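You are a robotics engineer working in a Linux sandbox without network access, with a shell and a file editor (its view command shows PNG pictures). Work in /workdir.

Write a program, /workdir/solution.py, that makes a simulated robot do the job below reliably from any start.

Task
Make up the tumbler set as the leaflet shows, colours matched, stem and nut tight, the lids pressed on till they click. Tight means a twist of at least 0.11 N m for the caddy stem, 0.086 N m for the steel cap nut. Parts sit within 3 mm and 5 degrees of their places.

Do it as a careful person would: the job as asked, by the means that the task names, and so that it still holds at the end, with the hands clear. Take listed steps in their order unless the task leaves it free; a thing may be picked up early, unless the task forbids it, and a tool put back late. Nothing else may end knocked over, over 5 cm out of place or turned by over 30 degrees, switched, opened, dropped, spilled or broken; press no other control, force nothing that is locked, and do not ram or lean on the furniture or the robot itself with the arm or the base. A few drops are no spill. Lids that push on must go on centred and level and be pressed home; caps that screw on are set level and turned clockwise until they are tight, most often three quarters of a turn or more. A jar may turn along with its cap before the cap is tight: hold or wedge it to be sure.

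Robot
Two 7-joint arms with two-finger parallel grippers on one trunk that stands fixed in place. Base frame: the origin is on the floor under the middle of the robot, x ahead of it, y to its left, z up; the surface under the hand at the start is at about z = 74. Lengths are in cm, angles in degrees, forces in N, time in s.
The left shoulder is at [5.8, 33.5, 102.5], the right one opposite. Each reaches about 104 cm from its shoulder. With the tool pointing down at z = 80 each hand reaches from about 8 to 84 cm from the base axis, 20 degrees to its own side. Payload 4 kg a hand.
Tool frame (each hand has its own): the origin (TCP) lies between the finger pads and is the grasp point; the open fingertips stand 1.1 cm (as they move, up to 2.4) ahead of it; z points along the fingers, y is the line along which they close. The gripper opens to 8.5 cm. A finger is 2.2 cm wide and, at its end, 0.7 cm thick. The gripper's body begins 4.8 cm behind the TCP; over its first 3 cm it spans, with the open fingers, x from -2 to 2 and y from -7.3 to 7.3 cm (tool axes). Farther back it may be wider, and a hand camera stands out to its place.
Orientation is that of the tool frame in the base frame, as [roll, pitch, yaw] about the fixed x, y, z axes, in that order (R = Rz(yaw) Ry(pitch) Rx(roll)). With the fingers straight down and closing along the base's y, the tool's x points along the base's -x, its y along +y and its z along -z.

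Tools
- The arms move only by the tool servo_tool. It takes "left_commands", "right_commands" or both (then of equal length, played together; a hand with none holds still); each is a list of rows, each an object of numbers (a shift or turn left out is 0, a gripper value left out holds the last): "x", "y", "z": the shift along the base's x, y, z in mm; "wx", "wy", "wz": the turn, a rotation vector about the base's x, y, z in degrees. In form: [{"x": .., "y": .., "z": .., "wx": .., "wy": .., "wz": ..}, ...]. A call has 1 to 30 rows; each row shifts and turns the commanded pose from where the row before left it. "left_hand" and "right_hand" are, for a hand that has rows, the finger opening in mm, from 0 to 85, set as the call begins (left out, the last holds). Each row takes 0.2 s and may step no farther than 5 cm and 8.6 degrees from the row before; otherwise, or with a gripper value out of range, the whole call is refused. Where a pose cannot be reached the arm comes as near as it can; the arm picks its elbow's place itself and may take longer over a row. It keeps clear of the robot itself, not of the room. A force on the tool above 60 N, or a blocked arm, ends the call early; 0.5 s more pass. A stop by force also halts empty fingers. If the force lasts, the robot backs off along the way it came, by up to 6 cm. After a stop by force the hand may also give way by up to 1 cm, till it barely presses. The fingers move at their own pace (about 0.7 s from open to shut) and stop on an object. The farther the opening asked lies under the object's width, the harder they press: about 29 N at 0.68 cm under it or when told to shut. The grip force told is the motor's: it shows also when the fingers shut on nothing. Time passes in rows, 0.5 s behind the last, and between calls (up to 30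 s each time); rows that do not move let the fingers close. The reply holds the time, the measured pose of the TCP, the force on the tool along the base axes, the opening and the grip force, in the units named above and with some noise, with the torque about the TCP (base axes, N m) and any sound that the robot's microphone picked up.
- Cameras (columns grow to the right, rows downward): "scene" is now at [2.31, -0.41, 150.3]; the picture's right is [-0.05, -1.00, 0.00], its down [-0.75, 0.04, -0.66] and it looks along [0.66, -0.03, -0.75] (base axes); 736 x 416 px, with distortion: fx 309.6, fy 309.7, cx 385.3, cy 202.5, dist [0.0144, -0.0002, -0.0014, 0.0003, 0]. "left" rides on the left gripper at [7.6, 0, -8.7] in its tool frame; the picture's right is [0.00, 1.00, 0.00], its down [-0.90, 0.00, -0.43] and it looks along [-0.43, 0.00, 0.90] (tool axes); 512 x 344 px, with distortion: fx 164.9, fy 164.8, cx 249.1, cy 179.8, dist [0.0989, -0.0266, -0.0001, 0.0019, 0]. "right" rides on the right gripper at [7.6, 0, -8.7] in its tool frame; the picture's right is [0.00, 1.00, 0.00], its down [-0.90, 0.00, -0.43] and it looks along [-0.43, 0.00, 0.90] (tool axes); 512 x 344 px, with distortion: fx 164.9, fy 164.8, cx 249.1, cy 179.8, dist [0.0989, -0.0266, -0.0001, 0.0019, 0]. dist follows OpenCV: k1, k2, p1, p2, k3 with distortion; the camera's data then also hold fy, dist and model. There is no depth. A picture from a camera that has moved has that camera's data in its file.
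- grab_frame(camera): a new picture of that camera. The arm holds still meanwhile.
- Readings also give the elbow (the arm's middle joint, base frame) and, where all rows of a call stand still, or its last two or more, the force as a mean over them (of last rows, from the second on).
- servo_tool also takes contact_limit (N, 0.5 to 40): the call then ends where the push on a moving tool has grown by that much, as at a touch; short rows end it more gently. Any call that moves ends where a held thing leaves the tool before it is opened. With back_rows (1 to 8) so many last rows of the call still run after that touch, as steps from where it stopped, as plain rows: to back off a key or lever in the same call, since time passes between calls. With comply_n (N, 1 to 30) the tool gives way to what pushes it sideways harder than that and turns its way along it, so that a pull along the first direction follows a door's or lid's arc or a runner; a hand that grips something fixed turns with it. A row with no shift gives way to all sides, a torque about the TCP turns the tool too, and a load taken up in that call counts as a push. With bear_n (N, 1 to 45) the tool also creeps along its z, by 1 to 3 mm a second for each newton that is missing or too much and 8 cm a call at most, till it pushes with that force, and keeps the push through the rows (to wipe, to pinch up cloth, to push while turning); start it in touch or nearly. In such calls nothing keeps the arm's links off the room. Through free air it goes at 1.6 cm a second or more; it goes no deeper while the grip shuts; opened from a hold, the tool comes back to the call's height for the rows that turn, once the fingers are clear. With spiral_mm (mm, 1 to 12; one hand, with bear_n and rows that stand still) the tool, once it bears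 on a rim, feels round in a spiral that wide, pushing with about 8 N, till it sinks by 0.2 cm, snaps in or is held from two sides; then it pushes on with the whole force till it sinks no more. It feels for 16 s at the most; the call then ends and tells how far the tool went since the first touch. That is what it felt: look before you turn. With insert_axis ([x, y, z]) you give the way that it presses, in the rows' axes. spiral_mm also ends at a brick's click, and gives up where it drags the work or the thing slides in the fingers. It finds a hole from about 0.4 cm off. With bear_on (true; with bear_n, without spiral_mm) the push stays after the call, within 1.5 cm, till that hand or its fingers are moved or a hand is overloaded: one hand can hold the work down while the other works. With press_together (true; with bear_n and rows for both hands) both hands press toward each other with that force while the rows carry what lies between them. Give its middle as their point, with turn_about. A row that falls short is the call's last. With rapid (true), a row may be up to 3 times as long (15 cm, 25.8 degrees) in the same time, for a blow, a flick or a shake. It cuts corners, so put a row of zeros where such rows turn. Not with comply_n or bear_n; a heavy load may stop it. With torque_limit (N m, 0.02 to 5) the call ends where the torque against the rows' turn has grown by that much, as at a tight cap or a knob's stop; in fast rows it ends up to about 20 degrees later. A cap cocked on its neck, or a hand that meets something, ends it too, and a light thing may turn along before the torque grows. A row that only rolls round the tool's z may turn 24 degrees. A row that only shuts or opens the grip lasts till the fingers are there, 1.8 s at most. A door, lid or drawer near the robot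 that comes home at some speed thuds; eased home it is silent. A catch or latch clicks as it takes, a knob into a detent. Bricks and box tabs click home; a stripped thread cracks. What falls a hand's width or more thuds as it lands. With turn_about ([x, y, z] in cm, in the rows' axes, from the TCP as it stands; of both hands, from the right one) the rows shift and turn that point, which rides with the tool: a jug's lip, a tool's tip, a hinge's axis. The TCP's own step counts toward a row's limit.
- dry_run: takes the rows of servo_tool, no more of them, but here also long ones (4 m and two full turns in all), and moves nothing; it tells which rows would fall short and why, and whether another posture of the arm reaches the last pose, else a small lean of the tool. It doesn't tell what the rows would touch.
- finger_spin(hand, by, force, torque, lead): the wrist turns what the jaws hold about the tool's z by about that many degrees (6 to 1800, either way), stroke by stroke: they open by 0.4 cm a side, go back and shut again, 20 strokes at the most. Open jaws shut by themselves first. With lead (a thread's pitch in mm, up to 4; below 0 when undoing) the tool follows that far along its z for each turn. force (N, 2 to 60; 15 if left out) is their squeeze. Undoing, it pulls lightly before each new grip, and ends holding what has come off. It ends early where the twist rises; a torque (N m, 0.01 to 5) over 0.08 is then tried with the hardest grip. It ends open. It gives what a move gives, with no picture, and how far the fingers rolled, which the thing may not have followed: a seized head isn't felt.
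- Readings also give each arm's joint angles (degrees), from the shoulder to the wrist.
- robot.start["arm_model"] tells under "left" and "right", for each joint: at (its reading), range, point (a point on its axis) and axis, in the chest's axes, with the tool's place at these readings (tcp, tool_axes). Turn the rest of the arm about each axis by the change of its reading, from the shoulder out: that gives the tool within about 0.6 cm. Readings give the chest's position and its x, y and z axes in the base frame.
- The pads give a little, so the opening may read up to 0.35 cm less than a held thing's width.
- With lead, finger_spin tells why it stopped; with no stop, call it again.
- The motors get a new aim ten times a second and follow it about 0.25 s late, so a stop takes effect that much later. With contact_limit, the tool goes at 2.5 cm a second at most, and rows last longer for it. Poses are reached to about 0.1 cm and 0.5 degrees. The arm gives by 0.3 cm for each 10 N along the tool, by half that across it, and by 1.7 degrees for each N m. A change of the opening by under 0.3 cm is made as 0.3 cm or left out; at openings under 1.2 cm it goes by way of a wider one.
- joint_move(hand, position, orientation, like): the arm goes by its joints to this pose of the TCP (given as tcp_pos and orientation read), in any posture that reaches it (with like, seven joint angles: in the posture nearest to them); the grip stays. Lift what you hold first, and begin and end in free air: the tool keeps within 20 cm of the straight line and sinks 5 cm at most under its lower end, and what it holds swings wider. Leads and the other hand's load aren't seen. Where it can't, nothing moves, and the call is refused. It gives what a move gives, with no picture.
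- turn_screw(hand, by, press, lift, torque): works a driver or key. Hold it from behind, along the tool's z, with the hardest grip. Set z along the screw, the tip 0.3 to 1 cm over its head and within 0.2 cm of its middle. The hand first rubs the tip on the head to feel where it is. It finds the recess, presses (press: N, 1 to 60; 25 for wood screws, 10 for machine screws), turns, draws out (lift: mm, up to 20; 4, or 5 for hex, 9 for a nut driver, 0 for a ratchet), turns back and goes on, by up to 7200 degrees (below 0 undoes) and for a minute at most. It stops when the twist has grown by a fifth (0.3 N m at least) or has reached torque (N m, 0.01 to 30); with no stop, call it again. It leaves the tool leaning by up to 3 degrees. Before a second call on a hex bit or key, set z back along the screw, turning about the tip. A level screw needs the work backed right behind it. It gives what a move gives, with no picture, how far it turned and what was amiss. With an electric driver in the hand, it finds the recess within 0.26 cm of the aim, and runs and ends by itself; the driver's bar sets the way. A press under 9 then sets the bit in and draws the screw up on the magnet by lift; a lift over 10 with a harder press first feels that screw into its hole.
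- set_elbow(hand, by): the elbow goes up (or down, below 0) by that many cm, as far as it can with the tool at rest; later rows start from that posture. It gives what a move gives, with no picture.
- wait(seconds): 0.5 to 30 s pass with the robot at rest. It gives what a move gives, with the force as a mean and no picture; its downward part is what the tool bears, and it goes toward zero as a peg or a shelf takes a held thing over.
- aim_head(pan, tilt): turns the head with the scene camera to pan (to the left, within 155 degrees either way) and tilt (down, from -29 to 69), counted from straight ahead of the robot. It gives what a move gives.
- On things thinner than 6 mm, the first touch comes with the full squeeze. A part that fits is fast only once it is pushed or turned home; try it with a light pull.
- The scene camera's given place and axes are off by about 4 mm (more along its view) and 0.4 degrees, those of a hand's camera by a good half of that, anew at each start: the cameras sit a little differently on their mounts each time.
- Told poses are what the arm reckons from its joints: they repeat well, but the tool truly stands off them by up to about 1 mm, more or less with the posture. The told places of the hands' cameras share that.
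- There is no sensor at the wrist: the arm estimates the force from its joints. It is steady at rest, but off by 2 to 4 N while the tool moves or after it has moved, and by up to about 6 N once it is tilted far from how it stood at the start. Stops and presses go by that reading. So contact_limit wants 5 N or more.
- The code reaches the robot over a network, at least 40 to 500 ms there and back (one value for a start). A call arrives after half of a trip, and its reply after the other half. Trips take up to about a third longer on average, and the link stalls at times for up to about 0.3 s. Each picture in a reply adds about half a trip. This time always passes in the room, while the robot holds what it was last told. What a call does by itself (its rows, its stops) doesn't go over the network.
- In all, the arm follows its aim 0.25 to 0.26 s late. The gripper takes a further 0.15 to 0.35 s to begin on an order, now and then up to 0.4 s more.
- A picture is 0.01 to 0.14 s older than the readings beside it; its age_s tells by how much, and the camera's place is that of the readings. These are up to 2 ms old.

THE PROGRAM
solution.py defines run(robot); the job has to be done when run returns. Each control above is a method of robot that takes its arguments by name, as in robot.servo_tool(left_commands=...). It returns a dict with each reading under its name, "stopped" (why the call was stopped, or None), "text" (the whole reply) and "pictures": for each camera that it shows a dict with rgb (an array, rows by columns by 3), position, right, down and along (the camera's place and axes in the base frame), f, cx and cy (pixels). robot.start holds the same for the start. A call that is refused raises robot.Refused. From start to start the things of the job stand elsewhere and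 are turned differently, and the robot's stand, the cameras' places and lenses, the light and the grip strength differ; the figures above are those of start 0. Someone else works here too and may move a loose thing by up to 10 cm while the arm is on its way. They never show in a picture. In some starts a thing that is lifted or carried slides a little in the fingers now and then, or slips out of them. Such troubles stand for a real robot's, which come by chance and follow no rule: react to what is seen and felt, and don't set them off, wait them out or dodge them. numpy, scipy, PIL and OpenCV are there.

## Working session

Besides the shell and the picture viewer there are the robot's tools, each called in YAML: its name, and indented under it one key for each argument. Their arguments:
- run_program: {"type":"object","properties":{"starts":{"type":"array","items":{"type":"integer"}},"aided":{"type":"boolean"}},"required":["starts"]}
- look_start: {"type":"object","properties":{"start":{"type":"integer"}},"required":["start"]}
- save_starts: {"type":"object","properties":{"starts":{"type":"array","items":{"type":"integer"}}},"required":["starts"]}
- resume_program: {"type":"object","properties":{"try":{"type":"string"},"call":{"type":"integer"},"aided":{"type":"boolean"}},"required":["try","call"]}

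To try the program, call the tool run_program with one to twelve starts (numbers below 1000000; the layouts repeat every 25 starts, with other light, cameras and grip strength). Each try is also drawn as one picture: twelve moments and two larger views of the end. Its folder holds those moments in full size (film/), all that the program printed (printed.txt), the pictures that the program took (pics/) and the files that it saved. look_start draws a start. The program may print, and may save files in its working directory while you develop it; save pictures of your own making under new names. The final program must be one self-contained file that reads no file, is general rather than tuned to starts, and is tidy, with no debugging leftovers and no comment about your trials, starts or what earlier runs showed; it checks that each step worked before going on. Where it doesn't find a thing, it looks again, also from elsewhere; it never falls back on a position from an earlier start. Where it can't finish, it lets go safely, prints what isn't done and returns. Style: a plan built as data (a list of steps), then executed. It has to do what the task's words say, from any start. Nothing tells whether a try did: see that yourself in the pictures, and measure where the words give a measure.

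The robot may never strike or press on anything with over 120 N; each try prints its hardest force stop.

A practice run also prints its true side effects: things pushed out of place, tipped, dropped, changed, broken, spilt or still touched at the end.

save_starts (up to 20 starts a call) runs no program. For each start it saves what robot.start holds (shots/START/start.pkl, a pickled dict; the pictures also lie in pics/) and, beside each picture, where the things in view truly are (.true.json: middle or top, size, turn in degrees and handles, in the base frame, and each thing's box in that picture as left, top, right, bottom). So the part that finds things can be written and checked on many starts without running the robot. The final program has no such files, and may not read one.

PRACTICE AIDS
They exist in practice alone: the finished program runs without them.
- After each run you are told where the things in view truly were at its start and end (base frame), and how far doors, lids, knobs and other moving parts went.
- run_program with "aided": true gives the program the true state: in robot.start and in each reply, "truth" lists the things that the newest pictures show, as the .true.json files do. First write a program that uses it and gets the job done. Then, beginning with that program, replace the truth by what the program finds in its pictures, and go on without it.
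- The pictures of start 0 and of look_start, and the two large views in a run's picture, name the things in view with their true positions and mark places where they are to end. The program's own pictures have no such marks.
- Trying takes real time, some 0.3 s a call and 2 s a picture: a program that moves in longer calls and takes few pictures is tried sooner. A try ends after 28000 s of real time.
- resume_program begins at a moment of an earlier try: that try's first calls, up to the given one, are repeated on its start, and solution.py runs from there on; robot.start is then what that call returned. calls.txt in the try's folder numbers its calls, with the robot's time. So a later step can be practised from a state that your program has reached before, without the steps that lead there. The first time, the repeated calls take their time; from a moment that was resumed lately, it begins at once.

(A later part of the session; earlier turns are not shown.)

run_program:
  starts: [88,89,90,91,92,93,94,95,97,98,99,100]

```text
start 88: the program ran to its end; ended at 1516 s after 883 calls; force stops 0; side effects: none; picture: runs/069_start88/film.png
truly, at the start (base frame, cm): tumbler caddy middle [67.6, 0.0, 75.6], turned -90.0 degrees; teal silicone boot middle [60.9, 33.5, 75.9], turned -90.0 degrees; teal tumbler middle [68.4, 25.5, 79.3], turned -90.0 degrees; steel straw middle [76.2, -16.8, 81.7], turned -96.0 degrees; orange silicone boot middle [52.4, 32.2, 75.9], turned -85.0 degrees; orange tumbler middle [76.1, 25.5, 79.3], turned -90.0 degrees; steel straw middle [75.7, -22.0, 81.7], turned -96.0 degrees; green silicone boot middle [60.9, 22.5, 75.9], turned -90.0 degrees; green tumbler middle [68.4, 36.5, 79.3], turned -90.0 degrees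; steel straw middle [75.2, -27.2, 81.7], turned -96.0 degrees; purple silicone boot middle [53.4, 22.5, 75.9], turned -90.0 degrees; purple tumbler middle [74.9, 38.2, 79.3], turned -52.0 degrees; steel straw middle [74.7, -32.3, 81.7], turned -96.0 degrees; round caddy grip middle [60.6, -30.8, 75.5], turned -43.0 degrees; teal tumbler lid middle [69.3, -23.7, 75.4], turned 143.0 degrees; orange tumbler lid middle [68.8, -15.2, 75.4], turned 135.0 degrees
truly, at the end (base frame, cm): tumbler caddy middle [57.9, 0.1, 75.6], turned -90.0 degrees; teal silicone boot middle [53.5, 4.5, 76.5], turned -125.0 degrees; teal tumbler middle [53.5, 4.6, 80.3], turned -125.0 degrees; steel straw middle [62.4, 4.6, 83.2], turned 178.0 degrees; orange silicone boot middle [53.5, -4.4, 76.5], turned -51.0 degrees; orange tumbler middle [53.5, -4.4, 80.3], turned -104.0 degrees; steel straw middle [62.4, -4.3, 83.2], turned -60.0 degrees; green silicone boot middle [62.4, -4.2, 76.5], turned -68.0 degrees; green tumbler middle [62.4, -4.2, 80.3], turned -120.0 degrees; steel straw middle [53.4, -4.4, 83.2], turned -46.0 degrees; purple silicone boot middle [62.4, 4.6, 76.5], turned -75.0 degrees; purple tumbler middle [62.4, 4.6, 80.3], turned 143.0 degrees; steel straw middle [53.4, 4.6, 83.2], turned -44.0 degrees; round caddy grip middle [57.9, 0.0, 92.0], turned -26.0 degrees; teal tumbler lid middle [53.5, 4.6, 85.3], turned 173.0 degrees; orange tumbler lid middle [53.5, -4.4, 85.3], turned 162.0 degrees
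The tumbler set is made up.

start 89: the program ran to its end; ended at 1728 s after 919 calls; force stops 0; side effects: none; picture: runs/069_start89/film.png
truly, at the start (base frame, cm): tumbler caddy middle [67.6, -10.0, 75.6], turned -90.0 degrees; teal silicone boot middle [60.9, 23.5, 75.9], turned -90.0 degrees; teal tumbler middle [68.4, 15.5, 79.3], turned -90.0 degrees; steel straw middle [74.9, -28.6, 81.7], turned -94.0 degrees; orange silicone boot middle [53.1, 28.7, 75.9], turned -118.0 degrees; orange tumbler middle [83.5, 15.4, 78.7], turned 101.0 degrees; steel straw middle [74.6, -33.8, 81.7], turned -94.0 degrees; green silicone boot middle [60.9, 12.5, 75.9], turned -90.0 degrees; green tumbler middle [67.1, 26.3, 79.3], turned -79.0 degrees; steel straw middle [74.2, -38.9, 81.7], turned -94.0 degrees; purple silicone boot middle [53.9, 11.7, 75.9], turned 112.0 degrees; purple tumbler middle [76.1, 26.5, 79.3], turned -90.0 degrees; steel straw middle [73.9, -44.1, 81.7], turned -94.0 degrees; round caddy grip middle [67.0, -49.3, 75.5], turned 7.0 degrees; teal tumbler lid middle [64.2, -41.1, 75.4], turned -86.0 degrees; orange tumbler lid middle [61.8, -29.2, 75.4], turned -94.0 degrees
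truly, at the end (base frame, cm): tumbler caddy middle [57.9, -10.1, 75.6], turned -90.0 degrees; teal silicone boot middle [53.5, -5.5, 76.5], turned -119.0 degrees; teal tumbler middle [53.5, -5.5, 80.3], turned -113.0 degrees; steel straw middle [62.3, -5.6, 83.2], turned -14.0 degrees; orange silicone boot middle [53.4, -14.3, 76.5], turned 143.0 degrees; orange tumbler middle [53.4, -14.3, 80.3], turned 104.0 degrees; steel straw middle [62.3, -14.6, 83.2], turned -52.0 degrees; green silicone boot middle [62.3, -14.5, 76.5], turned -82.0 degrees; green tumbler middle [62.3, -14.5, 80.3], turned -126.0 degrees; steel straw middle [53.5, -14.3, 83.2], turned -41.0 degrees; purple silicone boot middle [62.4, -5.6, 76.5], turned 61.0 degrees; purple tumbler middle [62.4, -5.6, 80.3], turned 116.0 degrees; steel straw middle [53.5, -5.5, 83.2], turned -32.0 degrees; round caddy grip middle [57.9, -10.1, 92.0], turned 47.0 degrees; teal tumbler lid middle [53.5, -5.5, 85.3], turned -56.0 degrees; orange tumbler lid middle [53.4, -14.3, 85.3], turned -32.0 degrees
The tumbler set is made up.

start 90: the program ran to its end; ended at 1501 s after 892 calls; force stops 0; side effects: none; picture: runs/069_start90/film.png
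truly, at the start (base frame, cm): tumbler caddy middle [64.7, 2.2, 75.6], turned -88.0 degrees; teal silicone boot middle [60.9, 38.5, 75.9], turned -90.0 degrees; teal tumbler middle [69.9, 30.1, 79.3], turned -102.0 degrees; steel straw middle [75.1, -13.0, 81.7], turned -90.0 degrees; orange silicone boot middle [52.4, 34.6, 75.9], turned 177.0 degrees; orange tumbler middle [76.1, 30.5, 79.3], turned -90.0 degrees; steel straw middle [75.1, -18.2, 81.7], turned -90.0 degrees; green silicone boot middle [60.9, 27.5, 75.9], turned -90.0 degrees; green tumbler middle [68.7, 36.8, 79.3], turned -122.0 degrees; steel straw middle [75.1, -23.4, 81.7], turned -90.0 degrees; purple silicone boot middle [53.4, 27.5, 75.9], turned -90.0 degrees; purple tumbler middle [76.3, 44.9, 79.3], turned 125.0 degrees; steel straw middle [75.1, -28.6, 81.7], turned -90.0 degrees; round caddy grip middle [68.9, -27.6, 75.5], turned -63.0 degrees; teal tumbler lid middle [51.8, -40.3, 75.0], turned 142.0 degrees; orange tumbler lid middle [68.1, -13.1, 75.4], turned -48.0 degrees
truly, at the end (base frame, cm): tumbler caddy middle [58.0, 2.2, 75.6], turned -89.0 degrees; teal silicone boot middle [53.5, 6.6, 76.5], turned -133.0 degrees; teal tumbler middle [53.5, 6.7, 80.3], turned -141.0 degrees; steel straw middle [62.4, 6.8, 83.2], turned -167.0 degrees; orange silicone boot middle [53.6, -2.2, 76.5], turned -139.0 degrees; orange tumbler middle [53.6, -2.2, 80.3], turned -90.0 degrees; steel straw middle [62.6, -2.1, 83.2], turned -50.0 degrees; green silicone boot middle [62.6, -2.1, 76.5], turned -21.0 degrees; green tumbler middle [62.6, -2.1, 80.3], turned 174.0 degrees; steel straw middle [53.5, -2.2, 83.2], turned -47.0 degrees; purple silicone boot middle [62.3, 6.7, 76.5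], turned -1.0 degrees; purple tumbler middle [62.4, 6.8, 80.3], turned 62.0 degrees; steel straw middle [53.5, 6.6, 83.2], turned -43.0 degrees; round caddy grip middle [57.9, 2.2, 92.0], turned -47.0 degrees; teal tumbler lid middle [53.5, 6.7, 85.3], turned 171.0 degrees; orange tumbler lid middle [53.6, -2.2, 85.3], turned -29.0 degrees
The tumbler set is made up.

start 91: the program ran to its end; ended at 2053 s after 976 calls; force stops 0; side effects: none; picture: runs/069_start91/film.png
truly, at the start (base frame, cm): tumbler caddy middle [67.6, -5.0, 75.6], turned -90.0 degrees; teal silicone boot middle [61.6, 35.0, 75.9], turned -86.0 degrees; teal tumbler middle [68.4, 20.5, 79.3], turned -90.0 degrees; steel straw middle [76.5, -22.4, 81.7], turned -93.0 degrees; orange silicone boot middle [53.5, 34.7, 75.9], turned 78.0 degrees; orange tumbler middle [76.1, 20.5, 79.3], turned -90.0 degrees; steel straw middle [76.2, -27.6, 81.7], turned -93.0 degrees; green silicone boot middle [60.9, 17.5, 75.9], turned -90.0 degrees; green tumbler middle [54.4, 26.4, 79.3], turned -57.0 degrees; steel straw middle [75.9, -32.8, 81.7], turned -93.0 degrees; purple silicone boot middle [53.3, 13.1, 75.9], turned 49.0 degrees; purple tumbler middle [74.4, 30.1, 79.3], turned -104.0 degrees; steel straw middle [75.6, -38.0, 81.7], turned -93.0 degrees; round caddy grip middle [70.1, -50.8, 74.9], turned -180.0 degrees; teal tumbler lid middle [60.5, -35.9, 75.4], turned 174.0 degrees; orange tumbler lid middle [64.5, -22.8, 75.4], turned -162.0 degrees
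truly, at the end (base frame, cm): tumbler caddy middle [57.9, -4.8, 75.6], turned -85.0 degrees; teal silicone boot middle [53.2, -0.8, 76.5], turned -168.0 degrees; teal tumbler middle [53.2, -0.8, 80.3], turned -119.0 degrees; steel straw middle [62.1, 0.0, 83.2], turned -133.0 degrees; orange silicone boot middle [53.9, -9.6, 76.5], turned 102.0 degrees; orange tumbler middle [53.9, -9.6, 80.3], turned -105.0 degrees; steel straw middle [62.7, -8.7, 83.2], turned -54.0 degrees; green silicone boot middle [62.7, -8.8, 76.5], turned -89.0 degrees; green tumbler middle [62.8, -8.8, 80.3], turned -57.0 degrees; steel straw middle [53.9, -9.6, 83.2], turned -45.0 degrees; purple silicone boot middle [62.0, -0.1, 76.5], turned 62.0 degrees; purple tumbler middle [62.0, 0.0, 80.3], turned -146.0 degrees; steel straw middle [53.2, -0.8, 83.2], turned -43.0 degrees; round caddy grip middle [57.9, -4.8, 92.0], turned -132.0 degrees; teal tumbler lid middle [53.2, -0.8, 85.3], turned -162.0 degrees; orange tumbler lid middle [53.9, -9.6, 85.3], turned -30.0 degrees
put the far right tumbler in: the green tumbler slipped out of the fingers
The tumbler set is made up.

start 92: the program ran to its end; ended at 1790 s after 943 calls; force stops 0; side effects: none; picture: runs/069_start92/film.png
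truly, at the start (base frame, cm): tumbler caddy middle [65.5, -8.5, 75.6], turned -85.0 degrees; teal silicone boot middle [60.9, 33.6, 75.9], turned 11.0 degrees; teal tumbler middle [68.4, 20.5, 79.3], turned -90.0 degrees; steel straw middle [75.1, -23.0, 81.7], turned -90.0 degrees; orange silicone boot middle [52.3, 30.2, 75.9], turned -5.0 degrees; orange tumbler middle [76.1, 20.5, 79.3], turned -90.0 degrees; steel straw middle [75.1, -28.2, 81.7], turned -90.0 degrees; green silicone boot middle [60.9, 17.5, 75.9], turned -90.0 degrees; green tumbler middle [68.6, 28.5, 79.3], turned 25.0 degrees; steel straw middle [75.1, -33.4, 81.7], turned -90.0 degrees; purple silicone boot middle [52.1, 16.2, 75.9], turned -90.0 degrees; purple tumbler middle [76.1, 31.5, 79.3], turned -90.0 degrees; steel straw middle [75.1, -38.6, 81.7], turned -90.0 degrees; round caddy grip middle [64.1, -26.1, 75.5], turned 173.0 degrees; teal tumbler lid middle [64.4, -51.0, 74.8], turned -9.0 degrees; orange tumbler lid middle [57.9, -22.6, 75.4], turned -172.0 degrees
truly, at the end (base frame, cm): tumbler caddy middle [58.0, -8.3, 75.6], turned -86.0 degrees; teal silicone boot middle [53.3, -4.3, 76.5], turned -18.0 degrees; teal tumbler middle [53.3, -4.3, 80.3], turned -126.0 degrees; steel straw middle [62.2, -3.5, 83.2], turned -136.0 degrees; orange silicone boot middle [54.0, -13.1, 76.5], turned 38.0 degrees; orange tumbler middle [54.0, -13.1, 80.3], turned -94.0 degrees; steel straw middle [62.8, -12.3, 83.2], turned -47.0 degrees; green silicone boot middle [62.8, -12.3, 76.5], turned -72.0 degrees; green tumbler middle [62.8, -12.3, 80.3], turned -57.0 degrees; steel straw middle [53.9, -13.1, 83.2], turned -37.0 degrees; purple silicone boot middle [62.1, -3.6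, 76.5], turned -20.0 degrees; purple tumbler middle [62.1, -3.6, 80.3], turned 105.0 degrees; steel straw middle [53.2, -4.4, 83.2], turned -31.0 degrees; round caddy grip middle [57.9, -8.4, 92.0], turned 140.0 degrees; teal tumbler lid middle [53.3, -4.3, 85.3], turned 41.0 degrees; orange tumbler lid middle [54.0, -13.1, 85.3], turned -171.0 degrees
The tumbler set is made up.

start 93: the program ran to its end; ended at 2146 s after 1202 calls; force stops 0; side effects: none; picture: runs/069_start93/film.png
truly, at the start (base frame, cm): tumbler caddy middle [66.6, -1.7, 75.6], turned -96.0 degrees; teal silicone boot middle [76.3, 36.3, 75.9], turned 120.0 degrees; teal tumbler middle [68.4, 25.5, 79.3], turned -90.0 degrees; steel straw middle [75.1, -18.0, 81.7], turned -90.0 degrees; orange silicone boot middle [53.4, 33.5, 75.9], turned -90.0 degrees; orange tumbler middle [76.1, 25.5, 79.3], turned -90.0 degrees; steel straw middle [75.1, -23.2, 81.7], turned -90.0 degrees; green silicone boot middle [60.9, 22.5, 75.9], turned -90.0 degrees; green tumbler middle [67.9, 38.9, 79.3], turned -177.0 degrees; steel straw middle [75.1, -28.4, 81.7], turned -90.0 degrees; purple silicone boot middle [62.0, 29.4, 75.9], turned 10.0 degrees; purple tumbler middle [54.3, 40.8, 79.3], turned -109.0 degrees; steel straw middle [75.1, -33.6, 81.7], turned -90.0 degrees; round caddy grip middle [69.9, -40.5, 75.5], turned 169.0 degrees; teal tumbler lid middle [68.5, -30.4, 75.4], turned -112.0 degrees; orange tumbler lid middle [60.2, -19.2, 75.4], turned 134.0 degrees
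truly, at the end (base frame, cm): tumbler caddy middle [57.9, -1.5, 75.6], turned -96.0 degrees; teal silicone boot middle [53.9, 3.3, 76.5], turned 62.0 degrees; teal tumbler middle [53.8, 3.4, 80.3], turned -125.0 degrees; steel straw middle [62.8, 2.4, 83.2], turned -2.0 degrees; orange silicone boot middle [53.1, -5.4, 76.5], turned -105.0 degrees; orange tumbler middle [53.1, -5.3, 80.3], turned -125.0 degrees; steel straw middle [61.9, -6.4, 83.2], turned -53.0 degrees; green silicone boot middle [61.8, -6.4, 76.5], turned -79.0 degrees; green tumbler middle [61.8, -6.3, 80.3], turned 138.0 degrees; steel straw middle [53.1, -5.3, 83.2], turned -40.0 degrees; purple silicone boot middle [62.7, 2.4, 76.5], turned -10.0 degrees; purple tumbler middle [62.8, 2.4, 80.3], turned -137.0 degrees; steel straw middle [53.8, 3.4, 83.2], turned -39.0 degrees; round caddy grip middle [57.9, -1.5, 92.0], turned -133.0 degrees; teal tumbler lid middle [53.8, 3.4, 85.3], turned -88.0 degrees; orange tumbler lid middle [53.1, -5.3, 85.3], turned -156.0 degrees
put the far left straw in: the straw does not go in
The tumbler set is made up.

start 94: the program ran to its end; ended at 1558 s after 897 calls; force stops 0; side effects: none; picture: runs/069_start94/film.png
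truly, at the start (base frame, cm): tumbler caddy middle [64.5, -0.2, 75.6], turned -90.0 degrees; teal silicone boot middle [76.2, 34.6, 75.9], turned 127.0 degrees; teal tumbler middle [68.4, 25.5, 79.3], turned -90.0 degrees; steel straw middle [75.1, -18.0, 81.7], turned -90.0 degrees; orange silicone boot middle [60.6, 40.0, 75.9], turned -83.0 degrees; orange tumbler middle [76.1, 25.5, 79.3], turned -90.0 degrees; steel straw middle [75.1, -23.2, 81.7], turned -90.0 degrees; green silicone boot middle [60.9, 22.5, 75.9], turned -90.0 degrees; green tumbler middle [61.9, 33.2, 79.3], turned 174.0 degrees; steel straw middle [75.1, -28.4, 81.7], turned -90.0 degrees; purple silicone boot middle [52.2, 19.3, 75.9], turned 138.0 degrees; purple tumbler middle [54.3, 29.5, 79.3], turned 100.0 degrees; steel straw middle [75.1, -33.6, 81.7], turned -90.0 degrees; round caddy grip middle [65.7, -46.0, 74.9], turned 17.0 degrees; teal tumbler lid middle [68.3, -33.4, 75.4], turned 21.0 degrees; orange tumbler lid middle [63.7, -17.8, 75.4], turned -119.0 degrees
truly, at the end (base frame, cm): tumbler caddy middle [58.0, -0.1, 75.6], turned -91.0 degrees; teal silicone boot middle [53.6, 4.4, 76.5], turned 85.0 degrees; teal tumbler middle [53.6, 4.4, 80.3], turned -118.0 degrees; steel straw middle [62.5, 4.3, 83.2], turned -131.0 degrees; orange silicone boot middle [53.6, -4.5, 76.5], turned 82.0 degrees; orange tumbler middle [53.6, -4.5, 80.3], turned -114.0 degrees; steel straw middle [62.3, -4.5, 83.2], turned -52.0 degrees; green silicone boot middle [62.3, -4.5, 76.5], turned -65.0 degrees; green tumbler middle [62.3, -4.5, 80.3], turned 163.0 degrees; steel straw middle [53.5, -4.5, 83.2], turned -50.0 degrees; purple silicone boot middle [62.5, 4.3, 76.5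], turned -126.0 degrees; purple tumbler middle [62.5, 4.3, 80.3], turned 92.0 degrees; steel straw middle [53.6, 4.4, 83.2], turned -40.0 degrees; round caddy grip middle [57.9, -0.1, 92.0], turned 65.0 degrees; teal tumbler lid middle [53.6, 4.4, 85.3], turned 21.0 degrees; orange tumbler lid middle [53.6, -4.5, 85.3], turned -140.0 degrees
The tumbler set is made up.

start 95: the program ran to its end; ended at 965 s after 483 calls; force stops 0; side effects: none; picture: runs/069_start95/film.png
truly, at the start (base frame, cm): tumbler caddy middle [67.1, -6.6, 75.6], turned -90.0 degrees; teal silicone boot middle [60.9, 28.5, 75.9], turned -90.0 degrees; teal tumbler middle [68.4, 20.5, 79.3], turned -90.0 degrees; steel straw middle [73.9, -21.9, 81.7], turned -94.0 degrees; orange silicone boot middle [53.4, 28.5, 75.9], turned -90.0 degrees; orange tumbler middle [76.1, 20.5, 79.3], turned -90.0 degrees; steel straw middle [73.5, -27.1, 81.7], turned -94.0 degrees; green silicone boot middle [61.6, 19.9, 75.9], turned -66.0 degrees; green tumbler middle [69.8, 29.5, 79.3], turned -144.0 degrees; steel straw middle [73.2, -32.3, 81.7], turned -94.0 degrees; purple silicone boot middle [53.4, 17.5, 75.9], turned -90.0 degrees; purple tumbler middle [77.3, 34.6, 79.3], turned 60.0 degrees; steel straw middle [72.9, -37.5, 81.7], turned -94.0 degrees; round caddy grip middle [57.0, -37.1, 75.5], turned 14.0 degrees; teal tumbler lid middle [51.2, -27.1, 75.4], turned 174.0 degrees; orange tumbler lid middle [61.2, -21.0, 75.4], turned 43.0 degrees
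truly, at the end (base frame, cm): tumbler caddy middle [58.0, -6.6, 75.6], turned -90.0 degrees; teal silicone boot middle [60.9, 28.5, 75.9], turned -90.0 degrees; teal tumbler middle [68.4, 20.5, 79.3], turned -90.0 degrees; steel straw middle [73.9, -21.9, 81.7], turned -94.0 degrees; orange silicone boot middle [53.4, 28.5, 75.9], turned -90.0 degrees; orange tumbler middle [76.1, 20.5, 79.3], turned -90.0 degrees; steel straw middle [73.5, -27.1, 81.7], turned -94.0 degrees; green silicone boot middle [61.6, 19.9, 75.9], turned -66.0 degrees; green tumbler middle [69.8, 29.5, 79.3], turned -144.0 degrees; steel straw middle [73.2, -32.3, 81.7], turned -94.0 degrees; purple silicone boot middle [53.4, 17.5, 75.9], turned -90.0 degrees; purple tumbler middle [77.3, 34.6, 79.3], turned 60.0 degrees; steel straw middle [72.9, -37.5, 81.7], turned -94.0 degrees; round caddy grip middle [57.9, -6.6, 92.0], turned 26.0 degrees; teal tumbler lid middle [51.2, -27.1, 75.4], turned 174.0 degrees; orange tumbler lid middle [61.2, -21.0, 75.4], turned 43.0 degrees
set the cap nut on: the nut slipped out of the fingers
set the cap nut on: the nut is not to be found
set the cap nut on: the jaws missed the nut
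set the cap nut on: servo_tool was refused: row 4 steps farther than a row can; nothing moved
set the cap nut on: servo_tool was refused: row 1 steps farther than a row can; nothing moved
set the cap nut on: servo_tool was refused: row 4 steps farther than a row can; nothing moved
Not done: set the cap nut on; screw the cap nut tight; put the far left boot in; put the far right boot in; put the near right boot in; put the near left boot in; put the far left tumbler in; put the far right tumbler in; put the near right tumbler in; put the near left tumbler in; put the far left lid in; press the far left lid till it clicks; put the far right lid in; press the far right lid till it clicks; put the near right lid in; press the near right lid till it clicks; put the near left lid in; press the near left lid till it clicks; put the far left straw in; put the far right straw in; put the near right straw in; put the near left straw in

start 97: the program ran to its end; ended at 1908 s after 947 calls; force stops 0; side effects: none; picture: runs/069_start97/film.png
truly, at the start (base frame, cm): tumbler caddy middle [67.6, -10.0, 75.6], turned -90.0 degrees; teal silicone boot middle [60.9, 23.5, 75.9], turned -90.0 degrees; teal tumbler middle [68.4, 15.5, 79.3], turned -90.0 degrees; steel straw middle [74.3, -25.1, 81.7], turned -87.0 degrees; orange silicone boot middle [53.4, 23.5, 75.9], turned -90.0 degrees; orange tumbler middle [76.1, 15.5, 79.3], turned -90.0 degrees; steel straw middle [74.6, -30.3, 81.7], turned -87.0 degrees; green silicone boot middle [61.9, 15.8, 75.9], turned 159.0 degrees; green tumbler middle [68.3, 28.8, 79.3], turned 20.0 degrees; steel straw middle [74.8, -35.5, 81.7], turned -87.0 degrees; purple silicone boot middle [53.4, 12.5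, 75.9], turned -90.0 degrees; purple tumbler middle [77.2, 29.4, 79.3], turned -172.0 degrees; steel straw middle [75.0, -40.7, 81.7], turned -87.0 degrees; round caddy grip middle [66.0, -45.1, 75.5], turned -7.0 degrees; teal tumbler lid middle [65.4, -37.1, 75.4], turned -155.0 degrees; orange tumbler lid middle [69.6, -24.2, 75.4], turned -156.0 degrees
truly, at the end (base frame, cm): tumbler caddy middle [58.0, -10.0, 75.6], turned -90.0 degrees; teal silicone boot middle [53.6, -5.6, 76.5], turned -111.0 degrees; teal tumbler middle [53.6, -5.6, 80.3], turned -117.0 degrees; steel straw middle [62.5, -5.7, 83.2], turned -22.0 degrees; orange silicone boot middle [53.7, -14.4, 76.5], turned -80.0 degrees; orange tumbler middle [53.7, -14.4, 80.3], turned -103.0 degrees; steel straw middle [62.6, -14.3, 83.2], turned -48.0 degrees; green silicone boot middle [62.5, -14.4, 76.5], turned -130.0 degrees; green tumbler middle [62.5, -14.3, 80.3], turned -34.0 degrees; steel straw middle [53.6, -14.4, 83.2], turned -37.0 degrees; purple silicone boot middle [62.5, -5.6, 76.5], turned -65.0 degrees; purple tumbler middle [62.5, -5.7, 80.3], turned 139.0 degrees; steel straw middle [53.6, -5.5, 83.2], turned -45.0 degrees; round caddy grip middle [58.1, -10.0, 92.0], turned 27.0 degrees; teal tumbler lid middle [53.6, -5.6, 85.3], turned -113.0 degrees; orange tumbler lid middle [53.7, -14.4, 85.3], turned -131.0 degrees
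set the stem on its stud: the stem is not in its seat
The tumbler set is made up.

start 98: the program ran to its end; ended at 1552 s after 905 calls; force stops 0; side effects: none; picture: runs/069_start98/film.png
truly, at the start (base frame, cm): tumbler caddy middle [64.4, -1.7, 75.6], turned -102.0 degrees; teal silicone boot middle [53.7, 40.5, 75.9], turned 12.0 degrees; teal tumbler middle [68.4, 25.5, 79.3], turned -90.0 degrees; steel straw middle [73.4, -17.3, 81.7], turned -87.0 degrees; orange silicone boot middle [59.0, 32.0, 75.9], turned -158.0 degrees; orange tumbler middle [76.1, 25.5, 79.3], turned -90.0 degrees; steel straw middle [73.7, -22.5, 81.7], turned -87.0 degrees; green silicone boot middle [60.9, 22.5, 75.9], turned -90.0 degrees; green tumbler middle [67.4, 38.4, 79.3], turned -97.0 degrees; steel straw middle [74.0, -27.7, 81.7], turned -87.0 degrees; purple silicone boot middle [53.4, 22.5, 75.9], turned -90.0 degrees; purple tumbler middle [73.9, 40.3, 79.3], turned -7.0 degrees; steel straw middle [74.3, -32.9, 81.7], turned -87.0 degrees; round caddy grip middle [67.6, -25.3, 75.5], turned 13.0 degrees; teal tumbler lid middle [66.9, -38.7, 75.4], turned -5.0 degrees; orange tumbler lid middle [67.1, -16.8, 75.4], turned -103.0 degrees
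truly, at the end (base frame, cm): tumbler caddy middle [58.0, -0.4, 75.6], turned -103.0 degrees; teal silicone boot middle [54.7, 4.9, 76.5], turned -132.0 degrees; teal tumbler middle [54.7, 5.0, 80.3], turned -119.0 degrees; steel straw middle [63.3, 2.7, 83.2], turned -34.0 degrees; orange silicone boot middle [52.7, -3.6, 76.5], turned 168.0 degrees; orange tumbler middle [52.7, -3.6, 80.3], turned -131.0 degrees; steel straw middle [61.4, -5.7, 83.2], turned -57.0 degrees; green silicone boot middle [61.4, -5.7, 76.5], turned -98.0 degrees; green tumbler middle [61.5, -5.7, 80.3], turned -119.0 degrees; steel straw middle [52.7, -3.7, 83.2], turned -45.0 degrees; purple silicone boot middle [63.3, 2.8, 76.5], turned -71.0 degrees; purple tumbler middle [63.3, 2.8, 80.3], turned -173.0 degrees; steel straw middle [54.7, 5.0, 83.2], turned -54.0 degrees; round caddy grip middle [58.0, -0.5, 92.0], turned 21.0 degrees; teal tumbler lid middle [54.7, 5.0, 85.3], turned 33.0 degrees; orange tumbler lid middle [52.7, -3.6, 85.3], turned -84.0 degrees
find the kit and draw the caddy near: the caddy's rings are not where they were seen
The tumbler set is made up.

start 99: the program ran to its end; ended at 1727 s after 963 calls; force stops 0; side effects: none; picture: runs/069_start99/film.png
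truly, at the start (base frame, cm): tumbler caddy middle [66.4, -1.3, 75.6], turned -85.0 degrees; teal silicone boot middle [60.1, 31.0, 75.9], turned 160.0 degrees; teal tumbler middle [68.4, 25.5, 79.3], turned -90.0 degrees; steel straw middle [76.0, -16.6, 81.7], turned -90.0 degrees; orange silicone boot middle [52.5, 37.1, 75.9], turned 101.0 degrees; orange tumbler middle [82.5, 25.6, 78.7], turned 33.0 degrees; steel straw middle [76.0, -21.8, 81.7], turned -90.0 degrees; green silicone boot middle [60.9, 22.5, 75.9], turned -90.0 degrees; green tumbler middle [68.4, 36.5, 79.3], turned -90.0 degrees; steel straw middle [76.0, -27.0, 81.7], turned -90.0 degrees; purple silicone boot middle [53.4, 22.5, 75.9], turned -90.0 degrees; purple tumbler middle [74.8, 33.0, 79.3], turned -179.0 degrees; steel straw middle [75.9, -32.2, 81.7], turned -90.0 degrees; round caddy grip middle [70.1, -30.1, 75.5], turned 116.0 degrees; teal tumbler lid middle [60.9, -35.7, 75.4], turned 53.0 degrees; orange tumbler lid middle [70.3, -16.3, 75.4], turned -6.0 degrees
truly, at the end (base frame, cm): tumbler caddy middle [58.0, -1.1, 75.6], turned -85.0 degrees; teal silicone boot middle [53.2, 2.9, 76.5], turned 128.0 degrees; teal tumbler middle [53.2, 3.0, 80.3], turned -120.0 degrees; steel straw middle [62.1, 3.7, 83.2], turned -130.0 degrees; orange silicone boot middle [54.1, -5.9, 76.5], turned 22.0 degrees; orange tumbler middle [54.0, -5.9, 80.3], turned 70.0 degrees; steel straw middle [62.7, -5.0, 83.2], turned -50.0 degrees; green silicone boot middle [62.8, -5.1, 76.5], turned -68.0 degrees; green tumbler middle [62.8, -5.0, 80.3], turned 68.0 degrees; steel straw middle [54.0, -5.9, 83.2], turned -39.0 degrees; purple silicone boot middle [62.1, 3.7, 76.5], turned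 -79.0 degrees; purple tumbler middle [62.1, 3.7, 80.3], turned 128.0 degrees; steel straw middle [53.2, 3.0, 83.2], turned -30.0 degrees; round caddy grip middle [58.0, -1.2, 92.0], turned 143.0 degrees; teal tumbler lid middle [53.2, 3.0, 85.3], turned 84.0 degrees; orange tumbler lid middle [54.0, -5.9, 85.3], turned 24.0 degrees
put the far right tumbler in: the green tumbler is not in its seat
The tumbler set is made up.

start 100: the program ran to its end; ended at 1704 s after 923 calls; force stops 0; side effects: none; picture: runs/069_start100/film.png
truly, at the start (base frame, cm): tumbler caddy middle [67.6, 5.0, 75.6], turned -90.0 degrees; teal silicone boot middle [63.1, 39.1, 75.9], turned -176.0 degrees; teal tumbler middle [68.4, 30.5, 79.3], turned -90.0 degrees; steel straw middle [75.7, -10.1, 81.7], turned -91.0 degrees; orange silicone boot middle [54.1, 40.9, 75.9], turned -92.0 degrees; orange tumbler middle [83.3, 30.9, 78.7], turned 76.0 degrees; steel straw middle [75.5, -15.3, 81.7], turned -91.0 degrees; green silicone boot middle [60.9, 27.5, 75.9], turned -90.0 degrees; green tumbler middle [69.7, 41.8, 79.3], turned 96.0 degrees; steel straw middle [75.4, -20.5, 81.7], turned -91.0 degrees; purple silicone boot middle [53.4, 27.5, 75.9], turned -90.0 degrees; purple tumbler middle [75.7, 34.3, 79.3], turned 117.0 degrees; steel straw middle [75.3, -25.7, 81.7], turned -91.0 degrees; round caddy grip middle [60.5, -21.1, 75.5], turned 66.0 degrees; teal tumbler lid middle [54.0, -30.5, 75.4], turned 95.0 degrees; orange tumbler lid middle [66.1, -10.3, 75.4], turned 28.0 degrees
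truly, at the end (base frame, cm): tumbler caddy middle [58.1, 5.1, 75.6], turned -90.0 degrees; teal silicone boot middle [53.7, 9.6, 76.5], turned 143.0 degrees; teal tumbler middle [53.7, 9.6, 80.3], turned -127.0 degrees; steel straw middle [62.6, 9.4, 83.2], turned 180.0 degrees; orange silicone boot middle [53.6, 0.8, 76.5], turned -114.0 degrees; orange tumbler middle [53.6, 0.9, 80.3], turned 43.0 degrees; steel straw middle [62.5, 0.7, 83.2], turned -56.0 degrees; green silicone boot middle [62.5, 0.7, 76.5], turned -77.0 degrees; green tumbler middle [62.5, 0.7, 80.3], turned 68.0 degrees; steel straw middle [53.6, 0.8, 83.2], turned -48.0 degrees; purple silicone boot middle [62.5, 9.4, 76.5], turned -89.0 degrees; purple tumbler middle [62.6, 9.4, 80.3], turned 69.0 degrees; steel straw middle [53.7, 9.6, 83.2], turned -48.0 degrees; round caddy grip middle [58.0, 5.1, 92.0], turned 67.0 degrees; teal tumbler lid middle [53.7, 9.6, 85.3], turned 178.0 degrees; orange tumbler lid middle [53.6, 0.9, 85.3], turned -59.0 degrees
set the stem on its stud: the stem slipped out of the fingers
The tumbler set is made up.
```

```bash
cd /workdir; sed -n 120,400p src/30_arm.py
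```

```text
        along = (span ** 2 + UPPER_ARM ** 2 - FOREARM ** 2) / (2 * span)
        across = turn(-line * self.outward * USUAL_SWIVEL) @ unit(UP - line * line[2])
        return self.shoulder + along * line + math.sqrt(max(UPPER_ARM ** 2 - along ** 2, 0)) * across, wrist

    def ease(self, stance):
        """How far a stance lies within the arm's reach and the wrist's bend and twist, in cm; below zero it is out."""
        pose = stance.pose
        elbow, wrist = self.posture(pose)
        forearm, span = unit(wrist - elbow), np.linalg.norm(wrist - self.shoulder)
        bend = angle_between(forearm, pose.axis)
        twist = angle_between(*(line - forearm * (line @ forearm) for line in (self.shoulder - elbow, pose.axis)))
        return min(LONGEST_REACH - span, span - 32, (WIDEST_WRIST_BEND - bend) / 2,
                   (bend - LEAST_WRIST_BEND) / 2, (WIDEST_WRIST_TWIST - twist) / 2)

    def roll(self, stance):
        """The angle of the last joint at a stance."""
        pose = stance.pose
        elbow, wrist = self.posture(pose)
        hinge = np.cross(wrist - elbow, pose.axis) @ pose.rot
        return math.degrees(math.atan2(-self.outward * hinge[0], -hinge[1]))


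@dataclass
class Hand:
    """A gripper at an opening; `load` is the part that it holds, and `hold` that part's pose in the tool frame."""
    chain: Chain
    width: float
    load: Part = None
    hold: Pose = None


class Link:
    """The robot's controls, with its newest readings."""

    def __init__(self, robot):
        self.robot, self.readings = robot, dict(robot.start)

    def call(self, control, **arguments):
        try:
            reply = getattr(self.robot, control)(**arguments)
        except self.robot.Refused as refusal:
            raise Trouble(f"{control} was refused: {refusal}") from None
        self.readings.update(reply)
        return reply

    def picture(self, camera):
        return self.call("grab_frame", camera=camera)["pictures"][camera]


class Arm:
    """One arm with its gripper and camera."""

    def __init__(self, link, side):
        self.link, self.side = link, side
        self.chain = Chain(link.robot.start, side)
        self.aim = self.pose
        self.seat = self.pose.inverse() @ View(link.robot.start["pictures"][side]).told
        self.mount = self.balance = self.load = self.hold = self.held_width = None
        self.bumps = []

    def read(self, name):
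        return np.array(self.link.readings[f"{self.side}_{name}"], float)

    @property
    def pose(self):
        rotation = Rotation.from_euler("xyz", self.read("orientation"), degrees=True)
        return Pose(self.read("tcp_pos"), rotation.as_matrix())

    @property
    def stance(self):
        return Stance.of(self.pose)

    @property
    def width(self):
        return float(self.read("width"))

    @property
    def hand(self):
        return Hand(self.chain, self.width, self.load, self.hold)

    @property
    def flipped(self):
        """Whether the shoulder, elbow or wrist is the other way round, where the joints soon come to their ends."""
        elbow, wrist = self.read("elbow") - self.chain.shoulder, self.chain.posture(self.pose)[1] - self.chain.shoulder
        return self.read("joint angles")[[1, 5]].min() < 0 or self.chain.outward * elbow @ np.cross(UP, wrist) < 0

    def near_turn(self, stance):
        """The stance, with its azimuth counted the short way round from the present one."""
        now = Stance.of(self.aim).azimuth
        return replace(stance, azimuth=now + wrap(stance.azimuth - now))

    def servo(self, rows, **options):
        """Send rows to the arm, and notice if what it holds has left the fingers."""
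        reply = self.link.call("servo_tool", **{f"{self.side}_commands": rows}, **options)
        if reply["stopped"] or "bear_n" in options:
            self.aim = self.pose
        if self.load and ("left the tool" in reply["text"] or self.width < self.held_width - 0.7):
            part, self.load = self.load, None
            part.pose = self.pose @ self.hold
            part.lose()
            raise Trouble(f"the {part.name} slipped out of the fingers")
        return reply

    def play(self, stances, **options):
        """Send the tool through the stances, one row each; returns the last reply."""
        stances = Stance.of(self.aim).line_to(self.near_turn(stances[0]), 4.0) + stances[1:]
        for first in range(0, len(stances), 30):
            rows = []
            for stance in stances[first:first + 30]:
                goal = stance.pose
                twist = Rotation.from_matrix(goal.rot @ self.aim.rot.T).as_rotvec(degrees=True)
                values = np.round(np.r_[10 * (goal.pos - self.aim.pos), twist], 4)
                rows.append(dict(zip(("x", "y", "z", "wx", "wy", "wz"), values.tolist())))
                self.aim = goal
            reply = self.servo(rows, **options)
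            if reply["stopped"] or np.linalg.norm(self.pose.pos - self.aim.pos) > 1.5:
                self.aim = self.pose
                break
        return reply

    def sweep(self, corners):
        """Go through free air from corner to corner, putting the elbow back in its place whenever it strays.

        If the hand does not get through, it goes back a little; from then on it feels its way near that place.
        """
        stride = 3.5 if not self.load else 1.5 if self.load.studied else 2.5
        stances = [stance for pair in zip(corners, corners[1:])
                   for stance in pair[0].line_to(pair[1], stride) + [pair[1]]]
        while stances:
            self.tidy_elbow()
            count = min(max(self.chain.follow(self.read("joint angles"), stances), 2), len(stances))
            leg, stances = [Stance.of(self.aim)] + stances[:count], stances[count:]
            wary = any(np.linalg.norm(stance.pos - bump.pos) < 12 for stance in leg for bump in self.bumps)
            stopped = self.play(leg[1:], **({"contact_limit": 14} if wary else {}))["stopped"]
            if stopped or np.linalg.norm(self.pose.pos - leg[-1].pos) > 1.5:
                self.bumps.append(self.stance)
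                reached = np.argmin([self.stance.apart(stance) for stance in leg])
                self.play(leg[:max(reached, 1)][:-3:-1], contact_limit=20)
                raise Blocked(f"the {self.side} hand did not get through: {stopped or 'it fell short'}")
        self.tidy_elbow()

    def glide(self, goal, stride=2.0, **options):
        """Move straight to a stance."""
        return self.play(Stance.of(self.aim).line_to(self.near_turn(goal), stride), **options)

    def stay(self, rows, **options):
        """Rows that stand still."""
        return self.servo([{"x": 0.0}] * rows, **options)

    def spin(self, by, **options):
        """Turn the tool about the upright through its TCP; above zero is anticlockwise from above."""
        count = math.ceil(abs(by) / 8)
        for first in range(0, count, 30):
            if self.servo([{"wz": float(by / count)}] * min(30, count - first), **options)["stopped"]:
                break
        self.aim = self.pose

    def rise(self, by):
        """Go straight up, also after a press, which leaves the arm's own aim lower than the tool."""
        goal = Stance.of(self.aim).raised(by)
        self.glide(goal, 0.8)
        self.aim = self.pose
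        if self.aim.pos[2] < goal.pos[2] - 0.3:
            self.glide(goal, 0.8)

    def settle(self, goal, within=0.06):
        """Come to rest on a stance in free air, as exactly as the joints allow."""
        for _ in range(3):
            goal = self.near_turn(goal)
            self.play(Stance.of(self.aim).line_to(goal, 1.5) + [goal] * 3)
            if np.linalg.norm(self.pose.pos - goal.pos) < within:
                return
            self.aim = self.pose
        if np.linalg.norm(self.pose.pos - goal.pos) > 0.5:
            raise Trouble(f"the {self.side} hand does not get to its place")

    def jaws(self, width):
        """Set the opening and wait for the fingers."""
        for _ in range(2):
            if not self.stay(1, **{f"{self.side}_hand": float(np.clip(10 * width, 0, 85))})["stopped"]:
                break

    def swing_to(self, stance, joints):
        """Go by the joints to a stance, in the posture nearest to the given one."""
        orientation = Rotation.from_matrix(stance.pose.rot).as_euler("xyz", degrees=True)
        self.link.call("joint_move", hand=self.side, position=stance.pos.tolist(), orientation=orientation.tolist(),
                       like=[float(angle) for angle in joints])
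        self.aim = self.pose

    def tidy_elbow(self):
        rise = self.chain.posture(self.pose)[0][2] - self.read("elbow")[2]
        if abs(rise) > 3.0:
            self.link.call("set_elbow", hand=self.side, by=float(rise))
            self.aim = self.pose

    def look(self):
        view = View(self.link.picture(self.side), self.mount, balance=self.balance)
        view.hand = (view.told @ self.seat.inverse(), self.width)
        if self.load:
            self.load.pose = view.hand[0] @ self.hold
        return view
```

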